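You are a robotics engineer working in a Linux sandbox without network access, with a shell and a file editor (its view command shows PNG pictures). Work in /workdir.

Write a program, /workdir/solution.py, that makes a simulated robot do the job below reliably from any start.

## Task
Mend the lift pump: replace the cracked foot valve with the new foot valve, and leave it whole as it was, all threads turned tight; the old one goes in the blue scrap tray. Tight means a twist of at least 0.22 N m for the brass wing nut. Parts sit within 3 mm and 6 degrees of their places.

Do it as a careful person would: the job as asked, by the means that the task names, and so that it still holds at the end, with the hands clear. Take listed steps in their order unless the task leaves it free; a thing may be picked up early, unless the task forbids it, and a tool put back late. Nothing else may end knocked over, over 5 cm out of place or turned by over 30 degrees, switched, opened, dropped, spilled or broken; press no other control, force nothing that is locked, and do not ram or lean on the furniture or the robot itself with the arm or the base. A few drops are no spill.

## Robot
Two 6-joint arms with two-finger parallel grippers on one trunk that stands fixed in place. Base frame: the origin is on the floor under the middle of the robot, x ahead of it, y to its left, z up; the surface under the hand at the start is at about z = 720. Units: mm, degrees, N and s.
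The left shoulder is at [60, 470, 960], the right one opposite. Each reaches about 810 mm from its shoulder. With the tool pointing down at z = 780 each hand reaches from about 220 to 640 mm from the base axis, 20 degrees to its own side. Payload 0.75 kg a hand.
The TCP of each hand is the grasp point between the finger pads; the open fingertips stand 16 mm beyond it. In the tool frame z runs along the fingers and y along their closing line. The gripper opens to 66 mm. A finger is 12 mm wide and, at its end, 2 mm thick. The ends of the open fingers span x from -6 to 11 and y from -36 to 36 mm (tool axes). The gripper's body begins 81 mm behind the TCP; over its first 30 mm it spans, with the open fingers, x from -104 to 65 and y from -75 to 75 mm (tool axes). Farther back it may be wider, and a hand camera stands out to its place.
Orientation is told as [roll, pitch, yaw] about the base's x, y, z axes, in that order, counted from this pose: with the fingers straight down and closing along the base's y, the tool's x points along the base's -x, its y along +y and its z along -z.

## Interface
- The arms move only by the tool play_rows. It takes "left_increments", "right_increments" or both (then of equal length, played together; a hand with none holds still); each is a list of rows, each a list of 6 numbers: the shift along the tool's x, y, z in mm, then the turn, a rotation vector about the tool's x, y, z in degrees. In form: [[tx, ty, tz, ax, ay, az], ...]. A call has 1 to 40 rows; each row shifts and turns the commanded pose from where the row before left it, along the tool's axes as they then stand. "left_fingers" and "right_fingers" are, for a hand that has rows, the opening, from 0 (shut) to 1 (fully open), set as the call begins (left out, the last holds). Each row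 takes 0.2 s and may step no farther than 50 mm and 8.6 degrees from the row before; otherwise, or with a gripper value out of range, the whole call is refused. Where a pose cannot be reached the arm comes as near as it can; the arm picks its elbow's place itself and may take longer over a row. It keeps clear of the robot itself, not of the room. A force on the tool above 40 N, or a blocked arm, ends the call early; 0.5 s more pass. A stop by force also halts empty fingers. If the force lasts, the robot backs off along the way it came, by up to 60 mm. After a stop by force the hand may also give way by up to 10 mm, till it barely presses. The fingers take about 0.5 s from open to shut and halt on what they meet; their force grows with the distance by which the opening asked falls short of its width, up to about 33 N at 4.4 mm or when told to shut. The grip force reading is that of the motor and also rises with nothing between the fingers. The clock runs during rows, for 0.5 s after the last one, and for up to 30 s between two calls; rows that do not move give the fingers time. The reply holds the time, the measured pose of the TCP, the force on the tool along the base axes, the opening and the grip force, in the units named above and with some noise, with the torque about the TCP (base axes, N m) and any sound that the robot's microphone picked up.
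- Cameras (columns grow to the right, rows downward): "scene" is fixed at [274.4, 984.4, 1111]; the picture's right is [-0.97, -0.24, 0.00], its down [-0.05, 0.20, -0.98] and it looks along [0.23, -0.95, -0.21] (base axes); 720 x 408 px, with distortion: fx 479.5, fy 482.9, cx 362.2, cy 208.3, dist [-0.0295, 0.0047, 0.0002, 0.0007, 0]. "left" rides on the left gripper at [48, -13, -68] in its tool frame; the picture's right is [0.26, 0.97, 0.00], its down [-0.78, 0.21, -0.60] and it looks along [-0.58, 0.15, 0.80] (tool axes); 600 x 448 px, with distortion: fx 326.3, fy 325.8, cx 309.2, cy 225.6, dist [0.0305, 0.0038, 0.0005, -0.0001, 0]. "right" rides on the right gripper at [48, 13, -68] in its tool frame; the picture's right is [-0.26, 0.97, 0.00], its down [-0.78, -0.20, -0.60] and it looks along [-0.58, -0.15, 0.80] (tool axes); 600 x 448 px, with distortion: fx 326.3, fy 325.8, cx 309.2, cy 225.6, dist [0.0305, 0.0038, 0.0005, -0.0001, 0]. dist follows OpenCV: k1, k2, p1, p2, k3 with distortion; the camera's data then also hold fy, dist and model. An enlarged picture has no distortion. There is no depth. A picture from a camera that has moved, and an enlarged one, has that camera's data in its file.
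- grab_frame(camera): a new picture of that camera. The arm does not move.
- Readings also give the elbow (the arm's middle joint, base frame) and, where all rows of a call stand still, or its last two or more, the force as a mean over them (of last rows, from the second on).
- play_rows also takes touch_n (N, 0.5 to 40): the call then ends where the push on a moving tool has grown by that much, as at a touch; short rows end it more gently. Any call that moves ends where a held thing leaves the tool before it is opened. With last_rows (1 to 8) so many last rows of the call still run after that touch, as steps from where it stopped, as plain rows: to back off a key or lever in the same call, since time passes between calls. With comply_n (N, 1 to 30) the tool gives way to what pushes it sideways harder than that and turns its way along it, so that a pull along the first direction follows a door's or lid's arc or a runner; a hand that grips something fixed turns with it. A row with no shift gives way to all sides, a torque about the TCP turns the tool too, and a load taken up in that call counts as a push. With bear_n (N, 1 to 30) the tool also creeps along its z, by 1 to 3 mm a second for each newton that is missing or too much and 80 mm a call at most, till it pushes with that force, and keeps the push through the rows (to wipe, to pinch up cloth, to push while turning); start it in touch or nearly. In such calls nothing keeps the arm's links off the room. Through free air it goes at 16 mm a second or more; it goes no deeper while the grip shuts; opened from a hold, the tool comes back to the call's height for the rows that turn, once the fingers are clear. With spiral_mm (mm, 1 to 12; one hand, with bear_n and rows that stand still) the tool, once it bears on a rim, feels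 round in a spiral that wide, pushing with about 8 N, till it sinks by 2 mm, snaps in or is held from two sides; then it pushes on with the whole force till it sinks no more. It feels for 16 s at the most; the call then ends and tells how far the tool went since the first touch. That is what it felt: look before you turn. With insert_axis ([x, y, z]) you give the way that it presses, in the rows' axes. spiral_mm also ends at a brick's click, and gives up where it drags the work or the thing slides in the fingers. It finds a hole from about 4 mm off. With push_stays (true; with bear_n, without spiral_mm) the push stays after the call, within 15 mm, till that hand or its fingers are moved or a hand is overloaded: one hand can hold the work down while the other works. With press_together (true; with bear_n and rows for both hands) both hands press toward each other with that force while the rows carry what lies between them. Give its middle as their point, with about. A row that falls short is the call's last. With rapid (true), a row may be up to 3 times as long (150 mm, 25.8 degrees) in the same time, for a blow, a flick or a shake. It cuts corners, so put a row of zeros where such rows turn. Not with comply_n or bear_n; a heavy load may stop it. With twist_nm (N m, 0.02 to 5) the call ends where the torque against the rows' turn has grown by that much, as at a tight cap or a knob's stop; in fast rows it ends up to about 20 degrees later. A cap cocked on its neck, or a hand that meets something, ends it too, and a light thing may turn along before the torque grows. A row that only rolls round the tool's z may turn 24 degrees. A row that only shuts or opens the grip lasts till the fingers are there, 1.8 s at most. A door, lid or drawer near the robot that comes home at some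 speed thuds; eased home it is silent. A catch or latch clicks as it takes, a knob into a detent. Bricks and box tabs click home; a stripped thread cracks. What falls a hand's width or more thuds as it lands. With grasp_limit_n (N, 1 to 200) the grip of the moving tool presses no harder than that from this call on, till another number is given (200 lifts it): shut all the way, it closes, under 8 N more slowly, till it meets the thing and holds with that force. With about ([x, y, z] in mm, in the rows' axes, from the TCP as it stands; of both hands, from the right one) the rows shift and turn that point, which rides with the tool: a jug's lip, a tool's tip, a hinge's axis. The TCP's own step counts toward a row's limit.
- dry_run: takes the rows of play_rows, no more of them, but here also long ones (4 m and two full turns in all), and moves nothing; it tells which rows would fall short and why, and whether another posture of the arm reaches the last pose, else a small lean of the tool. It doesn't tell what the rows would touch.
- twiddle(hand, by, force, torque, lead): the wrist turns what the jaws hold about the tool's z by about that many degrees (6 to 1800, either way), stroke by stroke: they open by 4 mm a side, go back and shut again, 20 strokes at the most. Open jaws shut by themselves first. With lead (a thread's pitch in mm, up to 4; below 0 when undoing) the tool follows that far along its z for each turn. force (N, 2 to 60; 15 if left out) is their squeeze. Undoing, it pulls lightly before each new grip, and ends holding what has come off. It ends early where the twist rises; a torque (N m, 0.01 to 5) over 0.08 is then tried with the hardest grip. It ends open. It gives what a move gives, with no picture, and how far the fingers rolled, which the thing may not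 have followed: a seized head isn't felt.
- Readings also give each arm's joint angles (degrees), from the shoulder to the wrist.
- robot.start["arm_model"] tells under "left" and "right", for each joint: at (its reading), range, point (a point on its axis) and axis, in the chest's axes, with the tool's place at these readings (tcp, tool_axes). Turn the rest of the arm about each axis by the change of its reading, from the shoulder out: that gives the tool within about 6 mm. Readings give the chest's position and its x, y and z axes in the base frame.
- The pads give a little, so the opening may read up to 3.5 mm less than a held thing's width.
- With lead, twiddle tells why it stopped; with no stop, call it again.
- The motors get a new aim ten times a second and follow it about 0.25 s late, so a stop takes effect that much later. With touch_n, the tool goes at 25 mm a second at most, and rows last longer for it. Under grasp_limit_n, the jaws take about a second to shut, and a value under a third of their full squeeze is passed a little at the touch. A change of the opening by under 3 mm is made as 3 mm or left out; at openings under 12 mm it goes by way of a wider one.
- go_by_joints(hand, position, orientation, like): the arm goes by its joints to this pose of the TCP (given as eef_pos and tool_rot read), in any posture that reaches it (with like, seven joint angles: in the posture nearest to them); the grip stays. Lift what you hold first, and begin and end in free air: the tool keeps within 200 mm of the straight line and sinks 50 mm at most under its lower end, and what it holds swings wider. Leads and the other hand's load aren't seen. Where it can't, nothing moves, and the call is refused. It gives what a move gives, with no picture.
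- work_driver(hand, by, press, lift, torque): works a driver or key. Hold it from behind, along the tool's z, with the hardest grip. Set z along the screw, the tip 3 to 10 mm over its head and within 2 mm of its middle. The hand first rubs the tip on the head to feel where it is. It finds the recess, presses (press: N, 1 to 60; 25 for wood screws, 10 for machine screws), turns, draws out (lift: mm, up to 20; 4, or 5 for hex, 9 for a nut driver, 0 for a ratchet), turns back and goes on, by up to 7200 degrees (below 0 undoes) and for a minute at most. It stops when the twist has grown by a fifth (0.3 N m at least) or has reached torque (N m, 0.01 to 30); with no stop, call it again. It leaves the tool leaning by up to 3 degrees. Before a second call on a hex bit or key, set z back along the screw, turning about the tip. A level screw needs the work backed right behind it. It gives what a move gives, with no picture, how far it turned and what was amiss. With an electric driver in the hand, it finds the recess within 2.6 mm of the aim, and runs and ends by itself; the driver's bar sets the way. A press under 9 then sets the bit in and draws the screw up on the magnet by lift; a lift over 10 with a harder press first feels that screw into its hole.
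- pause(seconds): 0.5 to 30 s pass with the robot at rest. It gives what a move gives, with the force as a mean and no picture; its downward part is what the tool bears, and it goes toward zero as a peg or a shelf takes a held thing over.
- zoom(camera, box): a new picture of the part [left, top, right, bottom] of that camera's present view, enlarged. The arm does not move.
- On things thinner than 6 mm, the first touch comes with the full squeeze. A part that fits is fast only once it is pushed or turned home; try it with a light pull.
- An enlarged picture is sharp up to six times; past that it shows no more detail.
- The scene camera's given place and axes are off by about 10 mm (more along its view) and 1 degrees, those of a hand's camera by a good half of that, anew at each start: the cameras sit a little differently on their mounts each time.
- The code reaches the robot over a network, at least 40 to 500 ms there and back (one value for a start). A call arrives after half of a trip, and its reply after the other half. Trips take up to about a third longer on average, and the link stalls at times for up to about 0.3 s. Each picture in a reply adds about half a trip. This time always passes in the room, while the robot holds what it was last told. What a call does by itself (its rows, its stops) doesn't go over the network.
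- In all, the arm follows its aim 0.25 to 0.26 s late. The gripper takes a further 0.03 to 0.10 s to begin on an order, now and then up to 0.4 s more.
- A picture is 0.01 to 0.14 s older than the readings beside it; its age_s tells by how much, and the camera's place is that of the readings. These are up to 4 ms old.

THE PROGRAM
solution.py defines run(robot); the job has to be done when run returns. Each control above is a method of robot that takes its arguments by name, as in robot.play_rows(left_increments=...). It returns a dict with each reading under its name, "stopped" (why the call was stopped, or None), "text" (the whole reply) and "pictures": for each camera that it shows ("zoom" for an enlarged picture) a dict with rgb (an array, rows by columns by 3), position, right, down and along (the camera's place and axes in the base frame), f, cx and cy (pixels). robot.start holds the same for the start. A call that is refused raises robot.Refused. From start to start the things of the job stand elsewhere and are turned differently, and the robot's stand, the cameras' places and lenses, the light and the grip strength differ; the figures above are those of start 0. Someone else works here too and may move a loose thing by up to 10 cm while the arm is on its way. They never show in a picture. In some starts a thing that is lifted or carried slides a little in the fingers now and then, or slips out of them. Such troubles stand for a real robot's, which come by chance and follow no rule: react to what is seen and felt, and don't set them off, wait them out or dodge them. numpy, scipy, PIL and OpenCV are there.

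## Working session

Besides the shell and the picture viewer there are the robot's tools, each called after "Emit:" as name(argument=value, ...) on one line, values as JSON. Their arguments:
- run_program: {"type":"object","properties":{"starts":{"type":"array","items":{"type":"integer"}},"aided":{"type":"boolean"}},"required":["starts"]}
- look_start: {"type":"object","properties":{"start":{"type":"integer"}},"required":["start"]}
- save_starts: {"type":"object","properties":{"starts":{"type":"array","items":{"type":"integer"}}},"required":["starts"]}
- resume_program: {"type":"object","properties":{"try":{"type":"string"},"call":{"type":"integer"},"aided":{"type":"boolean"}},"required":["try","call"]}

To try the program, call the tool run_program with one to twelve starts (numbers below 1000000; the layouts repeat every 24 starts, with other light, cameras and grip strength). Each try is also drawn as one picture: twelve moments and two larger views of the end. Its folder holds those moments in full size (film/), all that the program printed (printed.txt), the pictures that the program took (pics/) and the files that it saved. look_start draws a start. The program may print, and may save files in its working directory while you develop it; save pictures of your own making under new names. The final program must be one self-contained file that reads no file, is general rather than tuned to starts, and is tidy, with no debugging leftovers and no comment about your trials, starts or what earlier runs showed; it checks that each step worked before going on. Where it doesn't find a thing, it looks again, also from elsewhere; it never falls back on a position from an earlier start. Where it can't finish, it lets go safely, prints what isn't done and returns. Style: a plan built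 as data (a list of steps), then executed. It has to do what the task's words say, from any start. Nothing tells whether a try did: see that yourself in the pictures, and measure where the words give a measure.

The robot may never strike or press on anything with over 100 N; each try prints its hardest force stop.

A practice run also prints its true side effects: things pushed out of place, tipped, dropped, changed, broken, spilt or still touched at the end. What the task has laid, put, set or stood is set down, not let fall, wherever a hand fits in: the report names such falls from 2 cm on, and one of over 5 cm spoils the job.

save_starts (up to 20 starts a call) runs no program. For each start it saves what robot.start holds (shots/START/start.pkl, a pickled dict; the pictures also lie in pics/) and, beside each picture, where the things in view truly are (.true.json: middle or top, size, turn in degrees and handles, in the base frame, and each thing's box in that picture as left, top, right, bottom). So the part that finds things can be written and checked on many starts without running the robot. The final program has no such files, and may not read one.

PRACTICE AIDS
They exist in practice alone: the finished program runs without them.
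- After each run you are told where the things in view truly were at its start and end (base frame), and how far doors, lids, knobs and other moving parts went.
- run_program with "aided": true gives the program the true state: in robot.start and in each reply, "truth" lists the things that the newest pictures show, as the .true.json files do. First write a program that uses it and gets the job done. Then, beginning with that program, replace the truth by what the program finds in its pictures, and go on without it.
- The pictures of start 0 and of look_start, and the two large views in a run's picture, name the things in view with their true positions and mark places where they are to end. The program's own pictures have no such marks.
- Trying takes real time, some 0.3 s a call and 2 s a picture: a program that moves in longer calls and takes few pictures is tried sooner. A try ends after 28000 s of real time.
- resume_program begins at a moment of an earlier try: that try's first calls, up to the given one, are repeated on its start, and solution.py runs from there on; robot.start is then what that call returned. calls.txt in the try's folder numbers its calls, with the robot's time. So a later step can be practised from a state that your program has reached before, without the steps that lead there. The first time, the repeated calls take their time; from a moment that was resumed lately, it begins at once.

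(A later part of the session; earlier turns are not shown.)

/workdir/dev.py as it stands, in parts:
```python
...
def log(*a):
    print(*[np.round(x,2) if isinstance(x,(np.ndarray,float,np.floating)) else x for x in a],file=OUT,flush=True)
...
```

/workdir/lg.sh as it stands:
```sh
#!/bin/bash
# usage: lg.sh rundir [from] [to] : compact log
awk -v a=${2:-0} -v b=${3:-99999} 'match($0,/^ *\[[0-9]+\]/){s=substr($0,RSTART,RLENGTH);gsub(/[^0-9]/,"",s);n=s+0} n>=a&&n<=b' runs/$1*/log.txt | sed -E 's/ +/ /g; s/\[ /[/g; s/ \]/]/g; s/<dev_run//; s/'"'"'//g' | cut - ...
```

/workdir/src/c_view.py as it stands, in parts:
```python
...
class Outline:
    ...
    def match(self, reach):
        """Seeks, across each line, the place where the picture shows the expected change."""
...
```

```bash
cd /workdir && cat > sl.py <<'E'
import sys,re,numpy as np
for d in sys.argv[1:]:
    last={};n=0
    for l in open(d+'/log.txt'):
        m=re.match(r'\[(\d+)\]',l)
        if m: n=int(m[1])
        if 'shut_on' in l: last={}
        m=re.match(r'\s+(.*?) \[.*hold \[(.*?)\] \[(.*?)\]',l)
        if m:
            v=np.array((m[2]+' '+m[3]).split(),float)
            if m[1] in last and np.abs((v-last[m[1]])/[1,1,1,2,2]).max()>1.6: print(d[-8:],n,m[1],last[m[1]],'->',v)
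            last[m[1]]=v
E
python sl.py runs/026_start*; W=190 ./lg.sh 026_start14 | awk '/===== 8 /,/===== 10 /' | grep -v "settle\|^ head\|pump head" | cut -c1-190 | tail -62
```

```text
_start11 355 barrel [ 2.0000e+00 -4.7000e-01  1.0239e+02 -6.1000e-01  1.0000e-01] -> [  3.65  -0.73 102.3   -1.58   0.27]
_start13 345 barrel [ 3.1800e+00  8.0000e-02  1.0162e+02  2.3000e-01 -0.0000e+00] -> [  2.78  -0.58 104.57   0.51   0.28]
_start13 356 barrel [  2.7   -1.85 104.96   0.6    0.84] -> [  4.6   -2.53 104.66  -0.14   1.35]
6_start4 287 right nut [-0.81  0.24 23.15  0.84  0.3 ] -> [-0.85  0.32 27.33  0.82  0.09]
6_start9 360 barrel [  1.99   0.41 100.45   0.47  -0.13] -> [5.0000e-02 7.0000e-02 1.0036e+02 1.3300e+00 1.4000e-01]
6_start9 631 knob [ 3.11  0.26 34.21 -0.84  0.15] -> [ 3.210e+00  2.400e-01  3.713e+01 -9.900e-01  2.000e-02]
 new valve [1.36 1.43 36.29 69.7] tilt [-0.79 0.68] hold [6.99 0.23 29.25] [-7.48 0.22]
 truth new foot valve [2. 1.] z [36. 59.] yaw 169.0 tilt 0
[335] t=625 bear<relax<back_off<seat_new_valve tips [0.36 6.56 50.05] yaw 101 q6 130 lean 6.6 lag [0.25 -0.85 0.47 0.09 -0.3 0.12] F [4 -1 1] Tz 0.0 w 20.8
[336] t=627 grip<back_off<seat_new_valve tips [1.38 6.95 50.09] yaw 101 q6 131 lean 6.7 lag [0.24 -0.83 0.43 0.39 -0.06 -0.01] F [2 0 -1] Tz -0.11 w 32.7
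[337] t=628 move<back_off<seat_new_valve tips [1.52 6.81 79.28] yaw 101 q6 130 lean 6.5 lag [0.28 -1.36 -0.08 0.19 -0.11 -0.3] F [1 0 -4] Tz 0.07 w 32.7
[338] LOOK sight [new valve, base] cam [0.03 -0.01 -0.14 -0.02 0.01 0.05] {new valve: (163, 138), base: (513, 380)} 0.1s
 new valve [1.49 0.91 35.7 -0.02] tilt [-0.01 0.12]
 truth new foot valve [2. 1.] z [36. 59.] yaw 169.0 tilt 0
CKPT 9 call 338
===== 9 put the barrel back with its head and plunger real 988
[339] t=634 move<travel<close_in tips [-141.22 252.19 143.64] yaw 136 q6 119 lean 0.8 lag [-0.07 0.36 0.41 -0.67 -0.08 0.27] F [1 0 3] Tz 0.01 w 65.6
[340] LOOK sight [barrel] cam [0.15 -0.73 1.21 -0.23 0.16 0.19] {barrel: (57, 53), plunger: (28, 15), head: (202, 188), base: (0, 0)} 0.2s
 barrel [-138.97 253.31 0. 45.91] tilt [0. 0.]
 truth pump barrel [-154. 235.] z [0. 100.] yaw 45.0 tilt 0
 truth pump plunger [-138. 252.] z [21. 153.] yaw 45.0 tilt 0
[343] LOOK sight [barrel] cam [-0.06 -0.05 -0.02 -0.07 0.05 0.05] {barrel: (71, 60), plunger: (35, 16), head: (221, 205), base: (0, 0)} 0.2s
 barrel [-139.23 253.59 0. 45.92] tilt [0. 0.]
 truth pump barrel [-154. 235.] z [0. 100.] yaw 45.0 tilt 0
 truth pump plunger [-138. 252.] z [21. 153.] yaw 45.0 tilt 0
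[344] t=643 feel<close_in<take tips [-140.38 254.76 84.31] yaw 136 q6 120 lean 0.2 lag [0.27 0.05 0.73 -0.88 -0.16 0.88] F [1 1 3] Tz 0.03 w 65.6
[345] t=645 grip<shut_on<take<pick_up tips [-140.21 254.91 84.23] yaw 136 q6 120 lean 0.2 lag [0.27 0.04 0.71 -0.84 -0.07 0.9] F [0 1 6] Tz -0.1 w 55.6
[346] t=647 move<pick_up<seat_barrel tips [-139.05 255.19 114.04] yaw 136 q6 121 lean 0.2 lag [0.42 -1.31 -0.41 -0.85 0.03 0.68] F [-1 0 -12] Tz 0.08 w 55.6
[347] LOOK check_hold [barrel, head] cam [0.03 0.08 -0.04 0.03 -0.02 -0.01] {barrel: (74, 58), head: (275, 221), plunger: (61, 23), base: (0, 0)} 0.3s
 barrel [-138.07 254.47 29.53 46.51] tilt [0.01 -0.3] hold [1.43 0.12 100.56] [0.06 0.02]
 truth pump barrel [-153. 235.] z [29. 130.] yaw 46.0 tilt 0
 truth pump plunger [-137. 252.] z [51. 183.] yaw 45.0 tilt 0
[348] t=652 move<travel<seat_barrel tips [-99.4 4.43 161.82] yaw 91 q6 121 lean 1.0 lag [0.31 -0.21 -0.83 0.25 0.36 -0.34] F [-7 5 -5] Tz 0.16 w 55.6
[349] LOOK check_hold [barrel, head, base] cam [0.65 0.62 -0.47 0.25 -0.31 -0.12] {barrel: (72, 63), head: (272, 231), plunger: (62, 42), base: (241, 214)} 0.3s
 barrel [-97.99 3.79 77.82 0.74] tilt [-1.04 -0.76] hold [1.51 -0.01 100.5] [0.06 0.07]
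 truth pump barrel [-122. 3.] z [75. 177.] yaw 0.0 tilt 1
 truth pump plunger [-99. 2.] z [98. 230.] yaw -1.0 tilt 1
[350] t=656 move<seat_barrel tips [1.87 5.3 163.15] yaw 91 q6 114 lean 0.6 lag [-0.03 -0.49 -0.45 0.06 0. -0.17] F [-10 4 -6] Tz 0.07 w 55.6
[351] LOOK check_hold [barrel, head, base] cam [-0.2 0.21 0.06 -0.01 0.05 -0.02] {barrel: (60, 50), head: (268, 225), plunger: (62, 40), base: (62, 61)} 0.3s
 barrel [2.13 4.78 78.72 0.83] tilt [-0.18 -0.63] hold [1.65 -0.03 100.51] [0.02 0.07]
 truth pump barrel [-21. 3.] z [77. 178.] yaw 0.0 tilt 1
 truth pump plunger [2. 3.] z [99. 231.] yaw 0.0 tilt 0
[355] LOOK check_hold [barrel, head, base] cam [0.05 0.03 -0.01 0. -0.02 0.] {barrel: (54, 47), head: (268, 231), plunger: (61, 39), base: (63, 62)} 0.3s
 barrel [1.23 0.27 71.06 0.3] tilt [-0.36 -0.25] hold [1.72 -0.05 100.51] [0.01 0.08]
 truth pump barrel [-22. -1.] z [70. 170.] yaw 0.0 tilt 0
 truth pump plunger [1. -1.] z [92. 223.] yaw -1.0 tilt 0
[357] LOOK check_hold [barrel, head, base] cam [0.01 0.07 -0.06 0.02 -0.05 -0.02] {barrel: (57, 48), head: (268, 228), plunger: (61, 38), base: (64, 63)} 0.3s
 barrel [0.11 0.33 66.43 0.47] tilt [-0.2 0.12] hold [1.76 -0.01 100.53] [-0.01 0.06]
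 truth pump barrel [-23. 0.] z [65. 166.] yaw 0.0 tilt 0
 truth pump plunger [0. 0.] z [87. 218.] yaw -1.0 tilt 0
[358] t=671 feel<thread_head<seat_barrel tips [-0.24 2.56 142.65] yaw 90 q6 113 lean 0.3 lag [-0.15 -0.15 0.28 0.16 -0.05 0.07] F [1 -1 -1] Tz 0.11 w 55.6
[359] LOOK head_is_threaded [head, base] cam [0.03 0.04 -0.05 0.01 -0.02 -0.01] {head: (267, 230), base: (68, 67)} 0.3s
[360] t=673 feel<seat_barrel tips [0.54 1.77 138.18] yaw 90 q6 113 lean 0.1 lag [0.43 -0.29 -0.55 0.11 -0.08 -0.22] F [-9 4 -5] Tz 0.16 w 55.6
[361] t=675 feel<lower<insert tips [0.19 2.07 125.9] yaw 90 q6 113 lean 0.3 lag [0.39 -0.36 0.52 0.16 -0.38 0.07] F [0 1 -2] Tz -0.06 w 55.6
[362] t=677 bear<lower<insert<seat_barrel tips [0.19 3.12 125.52] yaw 89 q6 113 lean 0.5 lag [0.1 0.63 1.04 -0.28 0.05 0.19] F [2 -2 9] Tz -0.02 w 55.6
[363] LOOK check_hold [barrel, head, base] cam [0.01 -0.1 0.03 0.02 0.03 0.06] {barrel: (41, 36), head: (260, 218), plunger: (62, 38), base: (91, 75)} 0.4s
 barrel [0.56 0.93 41.03 -0.78] tilt [-0.36 0.24] hold [2.8 -0.42 100.37] [-0.74 0.35]
 truth pump barrel [-23. 1.] z [40. 140.] yaw -1.0 tilt 0
 truth pump plunger [0. 1.] z [61. 193.] yaw -2.0 tilt 0
[364] t=679 bear<relax<back_off<seat_barrel tips [-0.25 3.88 125.4] yaw 89 q6 113 lean 0.8 lag [0.07 -0.68 0.27 0.07 -0.1 0.08] F [0 0 -4] Tz 0.04 w 55.6
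[365] t=680 grip<back_off<seat_barrel tips [-1.11 4.21 125.28] yaw 89 q6 113 lean 1.0 lag [0.06 -0.71 0.28 0.07 -0.36 0.07] F [-3 1 -2] Tz 0.01 w 65.9
[366] t=682 move<back_off<seat_barrel tips [-1.25 5.55 172.76] yaw 89 q6 113 lean 1.3 lag [0.15 -1.32 -0.06 0.02 -0.18 0.02] F [0 0 -5] Tz 0.05 w 65.9
[367] LOOK sight [head, barrel, base] cam [0.01 -0.92 0.04 -0.09 0.02 -0.04] {head: (205, 189), barrel: (38, 38), base: (75, 69)} 0.2s
[368] LOOK sight [barrel, head, base] cam [0.04 -0.37 -0.09 -0.08 -0. -0.02] {barrel: (42, 42), head: (205, 186), base: (75, 70)} 0.2s
 barrel [0.31 0.37 39.96 -1.71] tilt [0.02 0.09]
 truth pump barrel [-23. 2.] z [40. 140.] yaw -1.0 tilt 0
CKPT 10 call 368
===== 10 start the left wing nut real 1115
```

```bash
cd /workdir && ls && wc -l src/*.py && cat build.sh
```

```text
__pycache__
base.py
build.sh
cams0.pkl
dev.py
dimfit.py
dims.py
e1.py
hooks.py
kin.py
lg.sh
lib.py
model.py
mont.py
old_arm.py
old_work.py
pics
plot.py
runs
shots
sl.py
sm.sh
solution.py
src
start0
t1.py
t10.py
t11.py
t12.py
t2.py
t3.py
t4.py
t5.py
t6.py
t7.py
t8.py
t9.py
tab.py
tr.py
v
vis.py
x1.py
x2.py
x3.py
x4.py
x5.py
x6.py
  176 src/a_geom.py
   94 src/b_model.py
  164 src/c_view.py
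   78 src/d_find.py
  297 src/e_arm.py
  149 src/f_bench.py
  292 src/g_hand.py
  373 src/h_job.py
 1623 total
#!/bin/bash
# usage: build.sh 'python code of run()'
cd /workdir; cat src/[a-h]_*.py dev.py hooks.py > solution.py; echo "$1" >> solution.py; python -m py_compile solution.py
```

```bash
cd /workdir && cat src/a_geom.py src/b_model.py
```

```text
import re
from typing import NamedTuple

import cv2
import numpy as np
from scipy.spatial import ConvexHull
from scipy.spatial.transform import Rotation as Rot

# ---------------------------------------------------------------- poses (4 x 4; mm and degrees)

DOWN = np.diag([-1.0, 1.0, -1.0, 1.0])


def pose(shift=(0, 0, 0), turn=(0, 0, 0)):
    T = np.eye(4)
    T[:3, :3] = Rot.from_rotvec(turn, degrees=True).as_matrix()
    T[:3, 3] = shift
    return T


def nudge(x):
    return pose(x[:3], x[3:6])


def upright(x, y, z, yaw=0.0):
    return pose((x, y, z), (0, 0, yaw))


def inv(T):
    out = np.eye(4)
    out[:3, :3] = T[:3, :3].T
    out[:3, 3] = -T[:3, :3].T @ T[:3, 3]
    return out


def apply(T, points):
    return np.asarray(points, float) @ T[:3, :3].T + T[:3, 3]


def turn_of(T):
    return Rot.from_matrix(T[:3, :3]).as_rotvec(degrees=True)


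def six(T):
    return np.r_[T[:3, 3], turn_of(T)]


def yaw_of(T):
    """Heading of the y axis, counted from the world's y; good for parts and for the tool."""
    return np.degrees(np.arctan2(-T[0, 1], T[1, 1]))


def lean_of(T):
    return np.degrees(np.arccos(min(1.0, abs(T[2, 2]))))


def wrap(angle, period=360.0):
    return (angle + period / 2) % period - period / 2


def shifted(T, shift):
    return pose(shift) @ T


def raised(T, height):
    return shifted(T, (0, 0, height))


def gap(T, goal):
    return np.r_[goal[:3, 3] - T[:3, 3], turn_of(goal @ inv(T))]


def norm(v):
    return np.linalg.norm(v, axis=-1)


def ramp(x, low, high):
    return np.clip((x - low) / (high - low), 0, 1)


# ---------------------------------------------------------------- shapes

NONE, WOOD, GREEN, BRASS, RED, STEEL, LEATHER, BLUE, DARK, PAPER = range(10)


class Hull:
    """A convex lump of one paint. One painted NONE is a hole in the other lumps of its part."""

    def __init__(self, points, paint, traced=True):
        self.points, self.paint, self.traced = np.asarray(points, float), paint, traced
        hull = ConvexHull(self.points)
        planes, face = np.unique(np.round(hull.equations, 5) + 0.0, axis=0, return_inverse=True)
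        self.normals, self.offsets = planes[:, :3], -planes[:, 3]
        self.middle = (self.points.min(0) + self.points.max(0)) / 2
        self.radius = norm(self.points - self.middle).max()
        edges = np.array([(*np.delete(hull.simplices[i], k), face[i], face[j])
                          for i, near in enumerate(hull.neighbors) for k, j in enumerate(near) if j > i])
        bend = np.sum(self.normals[edges[:, 2]] * self.normals[edges[:, 3]], 1)
        self.edges, self.sharp = edges[bend < 0.99999], bend[bend < 0.99999] < 0.8

    def span(self, eye, rays):
        """Distances at which unit rays from the eye enter and leave."""
        enter, leave = np.full(len(rays), np.inf), np.full(len(rays), -np.inf)
        to = self.middle - eye
        near = np.nonzero(to @ to - (rays @ to) ** 2 < self.radius ** 2)[0]
        slope = rays[near] @ self.normals.T
        t = (self.offsets - self.normals @ eye) / np.where(np.abs(slope) < 1e-12, 1e-12, slope)
        enter[near] = np.where(slope < 0, t, 0).max(1, initial=0)
        leave[near] = np.where(slope >= 0, t, 1e9).min(1, initial=1e9)
        return enter, leave

    def distance(self, points):
        """How far, at the least, the nearest of the points lies outside."""
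        near = points[norm(points - self.middle) < self.radius + 40]
        return (near @ self.normals.T - self.offsets).max(1).min(initial=40.0)

    def outline(self, eye):
        """The edges that can show as lines from the eye, as pairs of point numbers."""
        front = (self.normals @ eye > self.offsets)[self.edges[:, 2:]]
        shown = (front[:, 0] != front[:, 1]) | (self.sharp & (front[:, 0] | (self.paint == NONE)))
        return self.edges[shown, :2]


def ring(r, z, at=(0, 0), n=48):
    a = np.arange(n) * 2 * np.pi / n
    r *= 2 / (1 + np.cos(np.pi / n))
    return np.c_[at[0] + r * np.cos(a), at[1] + r * np.sin(a), np.full(n, z)]


def turned(profile, paint, at=(0, 0), n=48, traced=True):
    return Hull(np.vstack([ring(r, z, at, n) for r, z in profile]), paint, traced)


def drum(r, z0, z1, paint, at=(0, 0), n=48, traced=True):
    return turned([(r, z0), (r, z1)], paint, at, n, traced)


def prism(corners, z0, z1, paint, traced=True):
    return Hull([(x, y, z) for x, y in corners for z in (z0, z1)], paint, traced)


def box(xs, ys, zs, paint=DARK, traced=True):
    return prism([(x, y) for x in xs for y in ys], *zs, paint, traced)


def rounded(half_x, half_y, r, z):
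    return np.vstack([ring(r, z, (sx * (half_x - r), sy * (half_y - r)), 16) for sx in (1, -1) for sy in (1, -1)])


def pipe(a, b, r, paint, traced=True):
    R = Rot.align_vectors([np.subtract(b, a)], [[0, 0, 1]])[0].as_matrix()
    return Hull(np.vstack([ring(r, 0, n=24) @ R.T + end for end in (a, b)]), paint, traced)


def skin(hulls):
    """Points a few mm apart along the edges of a shape."""
    points = np.vstack([np.linspace(a, b, 2 + int(norm(a - b) / 4))
                        for h in hulls if h.paint != NONE for a, b in h.points[h.edges[:, :2]]])
    return points[np.unique(np.round(points / 4), axis=0, return_index=True)[1]]


def cast(bodies, rays):
    """Depth, paint and body number of the first hit of each ray; bodies are (hulls, pose in the camera)."""
    depth, paint, who = np.full(len(rays), np.inf), np.zeros(len(rays), int), np.full(len(rays), -1)
    for i, (hulls, T) in enumerate(bodies):
        eye, local = inv(T)[:3, 3], rays @ T[:3, :3]
        holes = [h.span(eye, local) for h in hulls if h.paint == NONE]
        for h in hulls:
            if h.paint == NONE:
                continue
            enter, leave = h.span(eye, local)
            for hole_in, hole_out in holes + holes[-2::-1]:
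                enter = np.where((hole_in <= enter + 0.05) & (enter < hole_out), hole_out, enter)
            hit = (enter < leave - 0.05) & (enter < depth)
            depth[hit], paint[hit], who[hit] = enter[hit], h.paint, i
    return depth, paint, who


# ---------------------------------------------------------------- the pump's parts
# The world frame is the pump's: origin on the table under its axis, the spout toward -x, the tie rods on y.
# A part's own origin is the middle of its underside.

TABLE_Z = 720.0
ROD_Y, ROD_TOP, PLUNGER_STROKE = 52.0, 162.0, 59.0
SIDES = (1, -1)
DIMS = dict(px=65, py=100, ph=20, pc=1.5, fr=38, fz=48.5, seat_r=29.5, seat_z=36, lx0=-63.3, lx1=-41, ly0=-50.3, ly1=10, rodz=162,
            br=28, bore=23, sz=71.6, sx=52.1, sR=10.3, sA=6, sr=7.85, sL=14, cr=9.2, cx=32.5, hr=28.8, er=12.9, gr=12.9, gz=24, gh=5.7, eh=4.5, web0=26.7, web1=8.3,
            kr=17.9, knr=11.9, kz0=16, kz1=19.5, kz2=31.2, ktr=10.6, nr=9.45, nz=12.9, nh=4.2, wt=2.2, w1=12.4, w2=19.6, w3=22, wz3=17.8, w4=18.1, wz4=10,
            vr=27, vz=4, vb=11, pr=22.5, pz=22, prod=5, pch=1.5, rr=3.9, rch=0.3, tx=50, ty=65, tr=14, tw=3, tz=28, tb=3)


def make_shapes(d):
    g = type("d", (), d)
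    def valve(disc, boss):
        return [drum(g.vr, 0, g.vz, disc), turned([(g.vb, g.vz), (g.vb, 21.5), (g.vb - 1.5, 23)], boss, n=32)]

    wing = [(8, 2), (8, 12), (g.w1, 25), (g.w2, 25), (g.w3, g.wz3), (g.w4, g.wz4), (12, 2)]
    nut = [drum(g.nr, 0, g.nz, BRASS, n=32), drum(g.nh, 0, g.nz, NONE, n=24),
           *[Hull([(x, s * y, z) for x in (-g.wt, g.wt) for y, z in wing], BRASS) for s in SIDES]]
    elbow = pose((-g.sx, 0, g.sz - g.sR))
    spout = [apply(elbow @ pose(turn=(0, -bend - 90, 0)), ring(g.sr, on, (g.sR, 0), 24))
             for bend, on in ((0, 26 - g.sx), (0, 0), (g.sA * 5, 0), (g.sA * 10, 0), (g.sA * 10, g.sL))]
    return {
        "base": [Hull([(sx * (g.px - c), sy * (g.py - c), z) for sx in SIDES for sy in SIDES
                       for c, z in ((0, 0), (0, g.ph - g.pc), (g.pc, g.ph))], WOOD),
                 prism([(g.lx0, g.ly0), (g.lx1, g.ly0), (g.lx1, g.ly1), (g.lx0, g.ly1)], g.ph - 1, g.ph + 0.1, PAPER),
                 drum(g.fr, g.ph, g.fz, GREEN), drum(g.seat_r, g.seat_z, g.fz, NONE),
                 pipe((35, 0, 30), (85, 0, 30), 7, BRASS, traced=False),
                 *[Hull(np.vstack([ring(9, z, (0, s * ROD_Y), 24) for z in (20, 32)]
                                  + [[(x, s * 28, z) for x in (-22, 22) for z in (20, 32)]]), GREEN, traced=False)
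                   for s in SIDES],
                 *[turned([(g.rr, 32), (g.rr, g.rodz - g.rch), (g.rr - g.rch, g.rodz)], STEEL, (0, s * ROD_Y), 24) for s in SIDES]],
        "old valve": valve(DARK, GREEN),
        "new valve": valve(LEATHER, BRASS),
        "barrel": [drum(g.br, 0, 100, GREEN), drum(g.bore, 0, 100, NONE),
                   pipe((-26, 0, g.sz), (-g.cx, 0, g.sz), g.cr, GREEN),
                   *[Hull(np.vstack(pair), GREEN) for pair in zip(spout, spout[1:])]],
        "plunger": [drum(g.pr, 0, g.pz, LEATHER), turned([(g.prod, g.pz), (g.prod, 131 - g.pch), (g.prod - g.pch, 131)], STEEL, n=24)],
        "head": [drum(g.hr, 0, 12, GREEN), *[drum(g.er, 0, 12, GREEN, (0, s * ROD_Y), 32) for s in SIDES],
                 prism([(-g.web1, -52), (g.web1, -52), (g.web0, 0), (g.web1, 52), (-g.web1, 52), (-g.web0, 0)], 0, 12, GREEN),
                 drum(g.gr, 12, g.gz, BRASS, n=32), drum(g.gh, 0, g.gz, NONE, n=24),
                 *[drum(g.eh, 0, 12, NONE, (0, s * ROD_Y), 24) for s in SIDES]],
        "left nut": nut,
        "right nut": nut,
        "knob": [drum(g.knr, 0, g.kz0, RED),
                 turned([(g.knr, g.kz0), (g.kr, g.kz1), (g.kr, g.kz2), (g.ktr, 37)], RED)],
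        "tray": [Hull(np.vstack([rounded(g.tx - g.tb, g.ty - g.tb, g.tr - g.tb, 0), rounded(g.tx, g.ty, g.tr, 4), rounded(g.tx, g.ty, g.tr, g.tz)]), BLUE),
                 Hull(np.vstack([rounded(g.tx - g.tw, g.ty - g.tw, g.tr - g.tw, z) for z in (4, g.tz)]), NONE)],
    }


SHAPES = make_shapes(DIMS)
SKINS = {name: skin(hulls) for name, hulls in SHAPES.items()}
BOUNDS = {name: box(*zip(points.min(0), points.max(0))) for name, points in SKINS.items()}
SEATS = {"base": np.eye(4), "old valve": upright(0, 0, 36), "new valve": upright(0, 0, 36), "barrel": upright(0, 0, 40),
         "plunger": upright(0, 0, 59), "head": upright(0, 0, 140), "left nut": upright(0, ROD_Y, 152),
         "right nut": upright(0, -ROD_Y, 152), "knob": upright(0, 0, 174)}

# The fingertips stand 16 mm beyond the TCP, and their middle lies a little toward the camera.
TIP = np.array([3.5, 0.0, 16.0])
FULL_OPENING = 66.0


def finger_shape(side):
    def section(up):
        return [(x, side * y, 16 - up) for x in (-1.44 - 0.37 * up, 8.46 + 0.2 * up)
                for y in (-0.2 + 0.1 * up, 1.6 + 0.43 * up)]
    knuckle = [(14 + 15 * np.cos(a), side * y, -47 + 15 * np.sin(a))
               for a in np.arange(12) * np.pi / 6 for y in (8, 25)]
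    return [Hull(section(0) + section(48), DARK),
            Hull(knuckle + section(48) + [(-30, side * 8, -55), (-30, side * 28, -55)], DARK, traced=False),
            box((-16, 21), (side * 8, side * 28), (-75, -58), traced=False)]


FINGERS = {side: finger_shape(side) for side in SIDES}


def hand_shape(camera_side):
    """The hand behind its fingers: rail, motor, wrist, a bracket with its housing, and the camera on its stalk."""
    return [box((-19, 20), (-76, 76), (-98, -73)), box((-36, 18), (-19, 19), (-130, -86)), box((-40, 22), (-32, 32), (-200, -126)),
            Hull([(x, y, z) for x, z in ((-36, -86), (-72, -113), (-72, -135), (-36, -135)) for y in (-17, 17)], DARK),
            Hull([(x, y, z) for x, z in ((-68, -113), (-106, -94), (-122, -118), (-80, -138)) for y in (-25, 25)], DARK),
            box((20, 66), (3 * camera_side, 23 * camera_side), (-97, -74))]


HANDS = {"left": hand_shape(-1), "right": hand_shape(1)}


def finger_bodies(mount, opening):
    return [(FINGERS[s], inv(mount) @ pose((0, s * opening / 2, 0))) for s in SIDES]
```

```bash
cd /workdir && cat src/c_view.py src/d_find.py
```

```text
# ---------------------------------------------------------------- pictures

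def paint_maps(image):
    """How much each pixel looks like each paint, after taking out the colour cast."""
    log, light = np.log(image + 6), image.mean(2)
    rg, gb = log[..., 0] - log[..., 1], log[..., 1] - log[..., 2]
    pale = (light > np.percentile(light, 60)) & (np.abs(rg) < 0.35) & (np.abs(gb) < 0.35)
    if pale.sum() > 200:
        rg, gb = rg - np.median(rg[pale]), gb - np.median(gb[pale])
    light = light / np.percentile(light, 85)
    grey = ramp(np.hypot(rg, gb), 0.3, 0.16)
    maps = np.zeros((10, *light.shape), np.float32)
    maps[GREEN] = ramp(rg, -0.12, -0.35) * ramp(gb, -0.12, 0.02)
    maps[BLUE] = ramp(gb, -0.15, -0.4) * ramp(rg, -0.05, -0.25)
    maps[RED] = ramp(rg - gb, 0.3, 0.6) * ramp(rg, 0.25, 0.6)
    maps[BRASS] = ramp(gb, 0.2, 0.5) * ramp(gb - rg, 0.1, 0.35) * ramp(rg, -0.1, 0.05)
    maps[WOOD] = ramp(rg, 0.12, 0.35) * ramp(rg - gb, 0.6, 0.35) * ramp(rg - gb, -0.3, -0.1)
    maps[LEATHER] = ramp(rg, 0.12, 0.3) * ramp(gb, 0.12, 0.35)
    maps[DARK] = grey * ramp(light, 0.55, 0.4)
    maps[PAPER] = grey * ramp(light, 0.4, 0.6)
    maps[STEEL] = 0.3 * grey
    maps[NONE] = 0.4 * grey * ramp(light, 0.45, 0.7)
    return maps


class View:
    """A picture without distortion, its paint maps and the camera pose that came with it."""

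    def __init__(self, picture):
        self.focal = np.array([picture["f"], picture.get("fy", picture["f"])], float)
        self.centre = np.array([picture["cx"], picture["cy"]], float)
        self.rgb = np.ascontiguousarray(picture["rgb"])
        self.size = np.array(self.rgb.shape[1::-1])
        if picture.get("dist") is not None:
            K = np.vstack([np.c_[np.diag(self.focal), self.centre], [0, 0, 1]])
            grid = cv2.initUndistortRectifyMap(K, np.array(picture["dist"], float), None, K,
                                               self.rgb.shape[1::-1], cv2.CV_32FC1)
            self.rgb = cv2.remap(self.rgb, *grid, cv2.INTER_CUBIC, borderMode=cv2.BORDER_REPLICATE)
        axes = np.array([picture["right"], picture["down"], picture["along"]], float).T
        self.given = pose(picture["position"], Rot.from_matrix(axes).as_rotvec(degrees=True))
        self.image = cv2.GaussianBlur(self.rgb.astype(np.float32), (0, 0), 0.6)
        self.maps = paint_maps(self.image)

    def project(self, points):
        return points[..., :2] / np.maximum(points[..., 2:], 1) * self.focal + self.centre

    def rays(self, pixels):
        rays = np.c_[(pixels - self.centre) / self.focal, np.ones(len(pixels))]
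        return rays / norm(rays)[:, None]

    def inside(self, pixels, margin=5):
        return np.all((pixels > margin) & (pixels < self.size - 1 - margin), -1)


def sample(image, pixels):
    pixels = pixels.astype(np.float32)
    return cv2.remap(image, pixels[..., 0], pixels[..., 1], cv2.INTER_LINEAR, borderMode=cv2.BORDER_REPLICATE)


class Outline:
    """Points along the lines where the first `traced` bodies should show a change of paint."""

    def __init__(self, view, bodies, traced, spacing=4.0):
        found = [np.zeros((0, 7))]
        for i, (hulls, T) in enumerate(bodies[:traced]):
            eye = inv(T)[:3, 3]
            for h in hulls:
                if not h.traced:
                    continue
                a, b = h.points[h.outline(eye).T]
                length = norm(view.project(apply(T, a)) - view.project(apply(T, b))).clip(1e-6, 1500) / spacing
                run = np.r_[0, np.cumsum(length)]
                at = np.arange(0.5, run[-1])
                k = np.searchsorted(run, at) - 1
                along = (b - a)[k]
                found.append(np.c_[a[k] + along * ((at - run[k]) / length[k])[:, None],
                                   along / norm(along)[:, None], np.full(len(k), i)])
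        found = np.vstack(found)
        self.points, self.who = found[:, :3], found[:, 6].astype(int)
        seen = self.placed(bodies)
        pixels = view.project(seen)
        across = (view.project(self.placed(bodies, 0.1 * found[:, 3:6])) - pixels)[:, ::-1] * [1, -1]
        across /= norm(across)[:, None] + 1e-9
        k = np.nonzero((seen[:, 2] > 15) & view.inside(pixels))[0]
        probes = np.vstack([pixels[k] + d * across[k] for d in (0, -0.4, 0.4, -2, 2)])
        depth, paint, _ = (a.reshape(5, -1) for a in cast(bodies, view.rays(probes)))
        far = norm(seen[k])
        clear = ((depth[0] > far - 0.6) & (depth[1:3].min(0) < far + 4)
                 & (paint[1] != paint[2]) & (paint[1] == paint[3]) & (paint[2] == paint[4]))
        k = k[clear]
        self.points, self.who, self.pixels, self.across = self.points[k], self.who[k], pixels[k], across[k]
        self.before, self.after = paint[1][clear], paint[2][clear]
        self.view, self.targets, self.matched = view, self.pixels, np.zeros(len(k), bool)

    def placed(self, bodies, offset=0.0):
        T = np.array([T for _, T in bodies])[self.who]
        return np.einsum("nij,nj->ni", T[:, :3, :3], self.points + offset) + T[:, :3, 3]

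    def match(self, reach):
        """Seeks, across each line, the place where the picture shows the expected change."""
        t = np.arange(-reach - 3, reach + 3.01, 0.5)
        path = self.pixels[:, None] + t[None, :, None] * self.across[:, None]
        likeness = np.zeros(path.shape[:2], np.float32)
        for paint in set(self.before) | set(self.after):
            sign = (self.before == paint) * 1.0 - (self.after == paint)
            likeness += sign[:, None] * sample(self.view.maps[paint], path)
        n = len(t) - 12
        change = sum(likeness[:, 6 - j:6 - j + n] - likeness[:, 6 + j:6 + j + n] for j in range(2, 7)) / 5
        colour = sample(self.view.image, path)
        step = norm(colour[:, 7:7 + n] - colour[:, 5:5 + n])
        peak = np.zeros(step.shape, bool)
        peak[:, 1:-1] = (step[:, 1:-1] >= step[:, :-2]) & (step[:, 1:-1] > step[:, 2:])
        merit = peak * change.clip(0, 1) * np.sqrt(step) * np.exp(-0.5 * (t[6:-6] / reach) ** 2)
        i, j = np.arange(len(step)), merit.argmax(1).clip(1, n - 2)
        left, top, right = step[i, j - 1], step[i, j], step[i, j + 1]
        offset = t[6 + j] + 0.25 * np.clip((left - right) / np.minimum(left - 2 * top + right, -1e-3), -1, 1)
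        self.targets = self.pixels + offset[:, None] * self.across
        self.matched = peak[i, j] & (change[i, j] > 0.25) & (top > 4)

    def misses(self, bodies):
        return np.sum((self.view.project(self.placed(bodies)) - self.targets) * self.across, 1)


class Fit:
    """Moves bodies till their outlines lie on the picture's.

    place(x) gives the bodies for the unknowns x, which are scaled so that each is 0 +- 1 beforehand.
    """

    def __init__(self, view, place, traced, x, reaches):
        self.x, self.cov = np.array(x, float), np.eye(len(x))
        for reach in reaches:
            self.outline = line = Outline(view, place(self.x), traced, 4.0 if reach < 10 else 6.0)
            if len(line.who) < 8:
                break
            line.match(reach)
            miss = line.misses(place(self.x))
            J = np.array([line.misses(place(self.x + d)) - miss for d in np.eye(len(x)) * 1e-3]).T * 1e3
            move = np.zeros(len(x))
            for scale in reach * np.array([0.6, 0.45, 0.35, 0.25]):
                weight = line.matched / (1 + ((miss + J @ move) / scale) ** 2) / max(1.5, scale) ** 2
                self.cov = np.linalg.inv(J.T @ (J * weight[:, None]) + np.eye(len(x)))
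                move = -self.cov @ (J.T @ (weight * miss) + self.x)
            self.x = self.x + move
        self.bodies = place(self.x)
        self.hits = line.matched & (np.abs(line.misses(self.bodies)) < 1.3)

    def count(self, bodies=None):
        """How many points of these bodies were looked for, and how many were found."""
        own = np.ones(len(self.hits), bool) if bodies is None else np.isin(self.outline.who, bodies)
        return int(own.sum()), int(self.hits[own].sum())

    def share(self, bodies=None):
        sought, found = self.count(bodies)
        return found / (sought + 5)

    def merit(self, bodies=None):
        sought, found = self.count(bodies)
        return found - 0.6 * (sought - found)

    def shows(self, bodies=None):
        return self.count(bodies)[1] >= 15 and self.share(bodies) > 0.45


# ---------------------------------------------------------------- finding things in a picture

def dots(r, z, paint, weight, n=8):
    return [(*point, paint, weight / n) for point in ring(r, z, n=n)]


# Where, about a thing's axis, its paints should (+) and should not (-) show, however it is turned.
MARKS = {
    "pump": [*(d for z in (50, 80, 110, 140) for d in dots(12, z, GREEN, 0.25, 4)), *dots(6, 197, RED, 0.6, 4),
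             *dots(56, 20, WOOD, 0.7, 12), *dots(130, 90, GREEN, -0.7), *dots(130, 0, WOOD, -0.4)],
    "barrel": [*dots(20, 112, GREEN, 0.6), *dots(10, 50, GREEN, 0.4), *dots(90, 112, GREEN, -1)],
    "valve": [*dots(4, 20, BRASS, 0.5), *dots(20, 4, LEATHER, 0.7), *dots(38, 4, LEATHER, -1, 12)],
    "nut": [*dots(6, 9, BRASS, 1), *dots(22, 4, LEATHER, -0.6, 12), *dots(34, 9, BRASS, -1, 12)],
    "knob": [*dots(8, 22, RED, 1), *dots(38, 22, RED, -1, 12)],
    "tray": [*dots(20, 15, BLUE, 0.4), *dots(42, 15, BLUE, 0.6), *dots(100, 15, BLUE, -1, 12)],
}
YAWS = {"barrel": range(0, 360, 30), "valve": [0], "nut": range(0, 180, 30), "knob": [0], "tray": range(0, 180, 30)}


def spots(view, camera, marks, middle, reach, step, most=3):
    """The places on the table, best first, where the picture's colours suit the marks."""
    run = np.arange(-reach, reach + 1, step)
    x, y = np.meshgrid(middle[0] + run, middle[1] + run)
    seen = apply(inv(camera), np.stack([x, y, 0 * x], -1))
    score = np.zeros(x.shape, np.float32)
    for *offset, paint, weight in marks:
        pixels = view.project(seen + np.array(offset) @ camera[:3, :3]).clip(-9, 2000)
        score += weight * sample(view.maps[paint], pixels) * view.inside(pixels, 0)
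    score = cv2.GaussianBlur(score, (0, 0), 1.0)
    peaks = np.argwhere((score >= cv2.dilate(score, np.ones((9, 9)))) & (score > 0.2))
    return [(x[i, j], y[i, j]) for i, j in sorted(peaks, key=lambda p: -score[p[0], p[1]])[:most]]


def narrowing(view, distance, error):
    """How far, round by round, to seek edges that are at first off by about this many mm."""
    first = float(np.clip(error * view.focal[0] / distance, 4, 40))
    return [*np.geomspace(first, 2.5, 2 + int(np.log(first / 2.5) / 0.4)), 2]


def find_mount(views, nominal):
    """Where the camera sits on the hand, and how surely, from the fingers' outline at several openings."""
    mount, root = nominal, np.diag([5, 5, 9, 0.45, 0.45, 0.45])
    starts = [np.array([x, 0, z, 0, 0, 0]) for x in (0, -1.3, 1.3) for z in (0, -1.2, 1.2)]
    for view, opening in views:
        def place(x):
            return finger_bodies(mount @ nudge(root @ x), opening)

        fit = max((Fit(view, place, 2, x, narrowing(view, 80, 9)) for x in starts), key=lambda f: f.count()[1])
        if fit.share() > 0.6:
            mount, root, starts = mount @ nudge(root @ fit.x), root @ np.linalg.cholesky(fit.cov), starts[:1]
    return (mount, root @ root.T) if len(starts) == 1 else None


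WHOLE_PUMP = ["base", "barrel", "head", "knob"]


def find_pump(view, camera, doubt, middle, reach, yaws):
    """The best fit of the whole pump to a picture whose camera is off by about `doubt`, or None."""
    best, spread = None, np.r_[doubt, 15, 15, 15]
    for x0, y0 in spots(view, camera, MARKS["pump"], middle, reach, 6):
        reaches = narrowing(view, norm(camera[:3, 3] - (x0, y0, 80)), 24)
        for yaw in yaws:
            def pump(x, start=upright(x0, y0, 0, yaw)):
                return start @ upright(*(x * spread)[6:8], 0, x[8] * spread[8])

            def place(x):
                T = inv(camera @ nudge(x[:6] * spread[:6])) @ pump(x)
                return [(SHAPES[name], T @ SEATS[name]) for name in WHOLE_PUMP]

            fit = Fit(view, place, len(WHOLE_PUMP), np.zeros(9), reaches)
            fit.pump, fit.camera = pump(fit.x), camera @ nudge(fit.x[:6] * spread[:6])
            if fit.count()[1] > 50 and (best is None or fit.share() > best.share()):
                best = fit
        if best and best.share() > 0.6:
            break
    return best if best and best.share() > 0.45 else None
```

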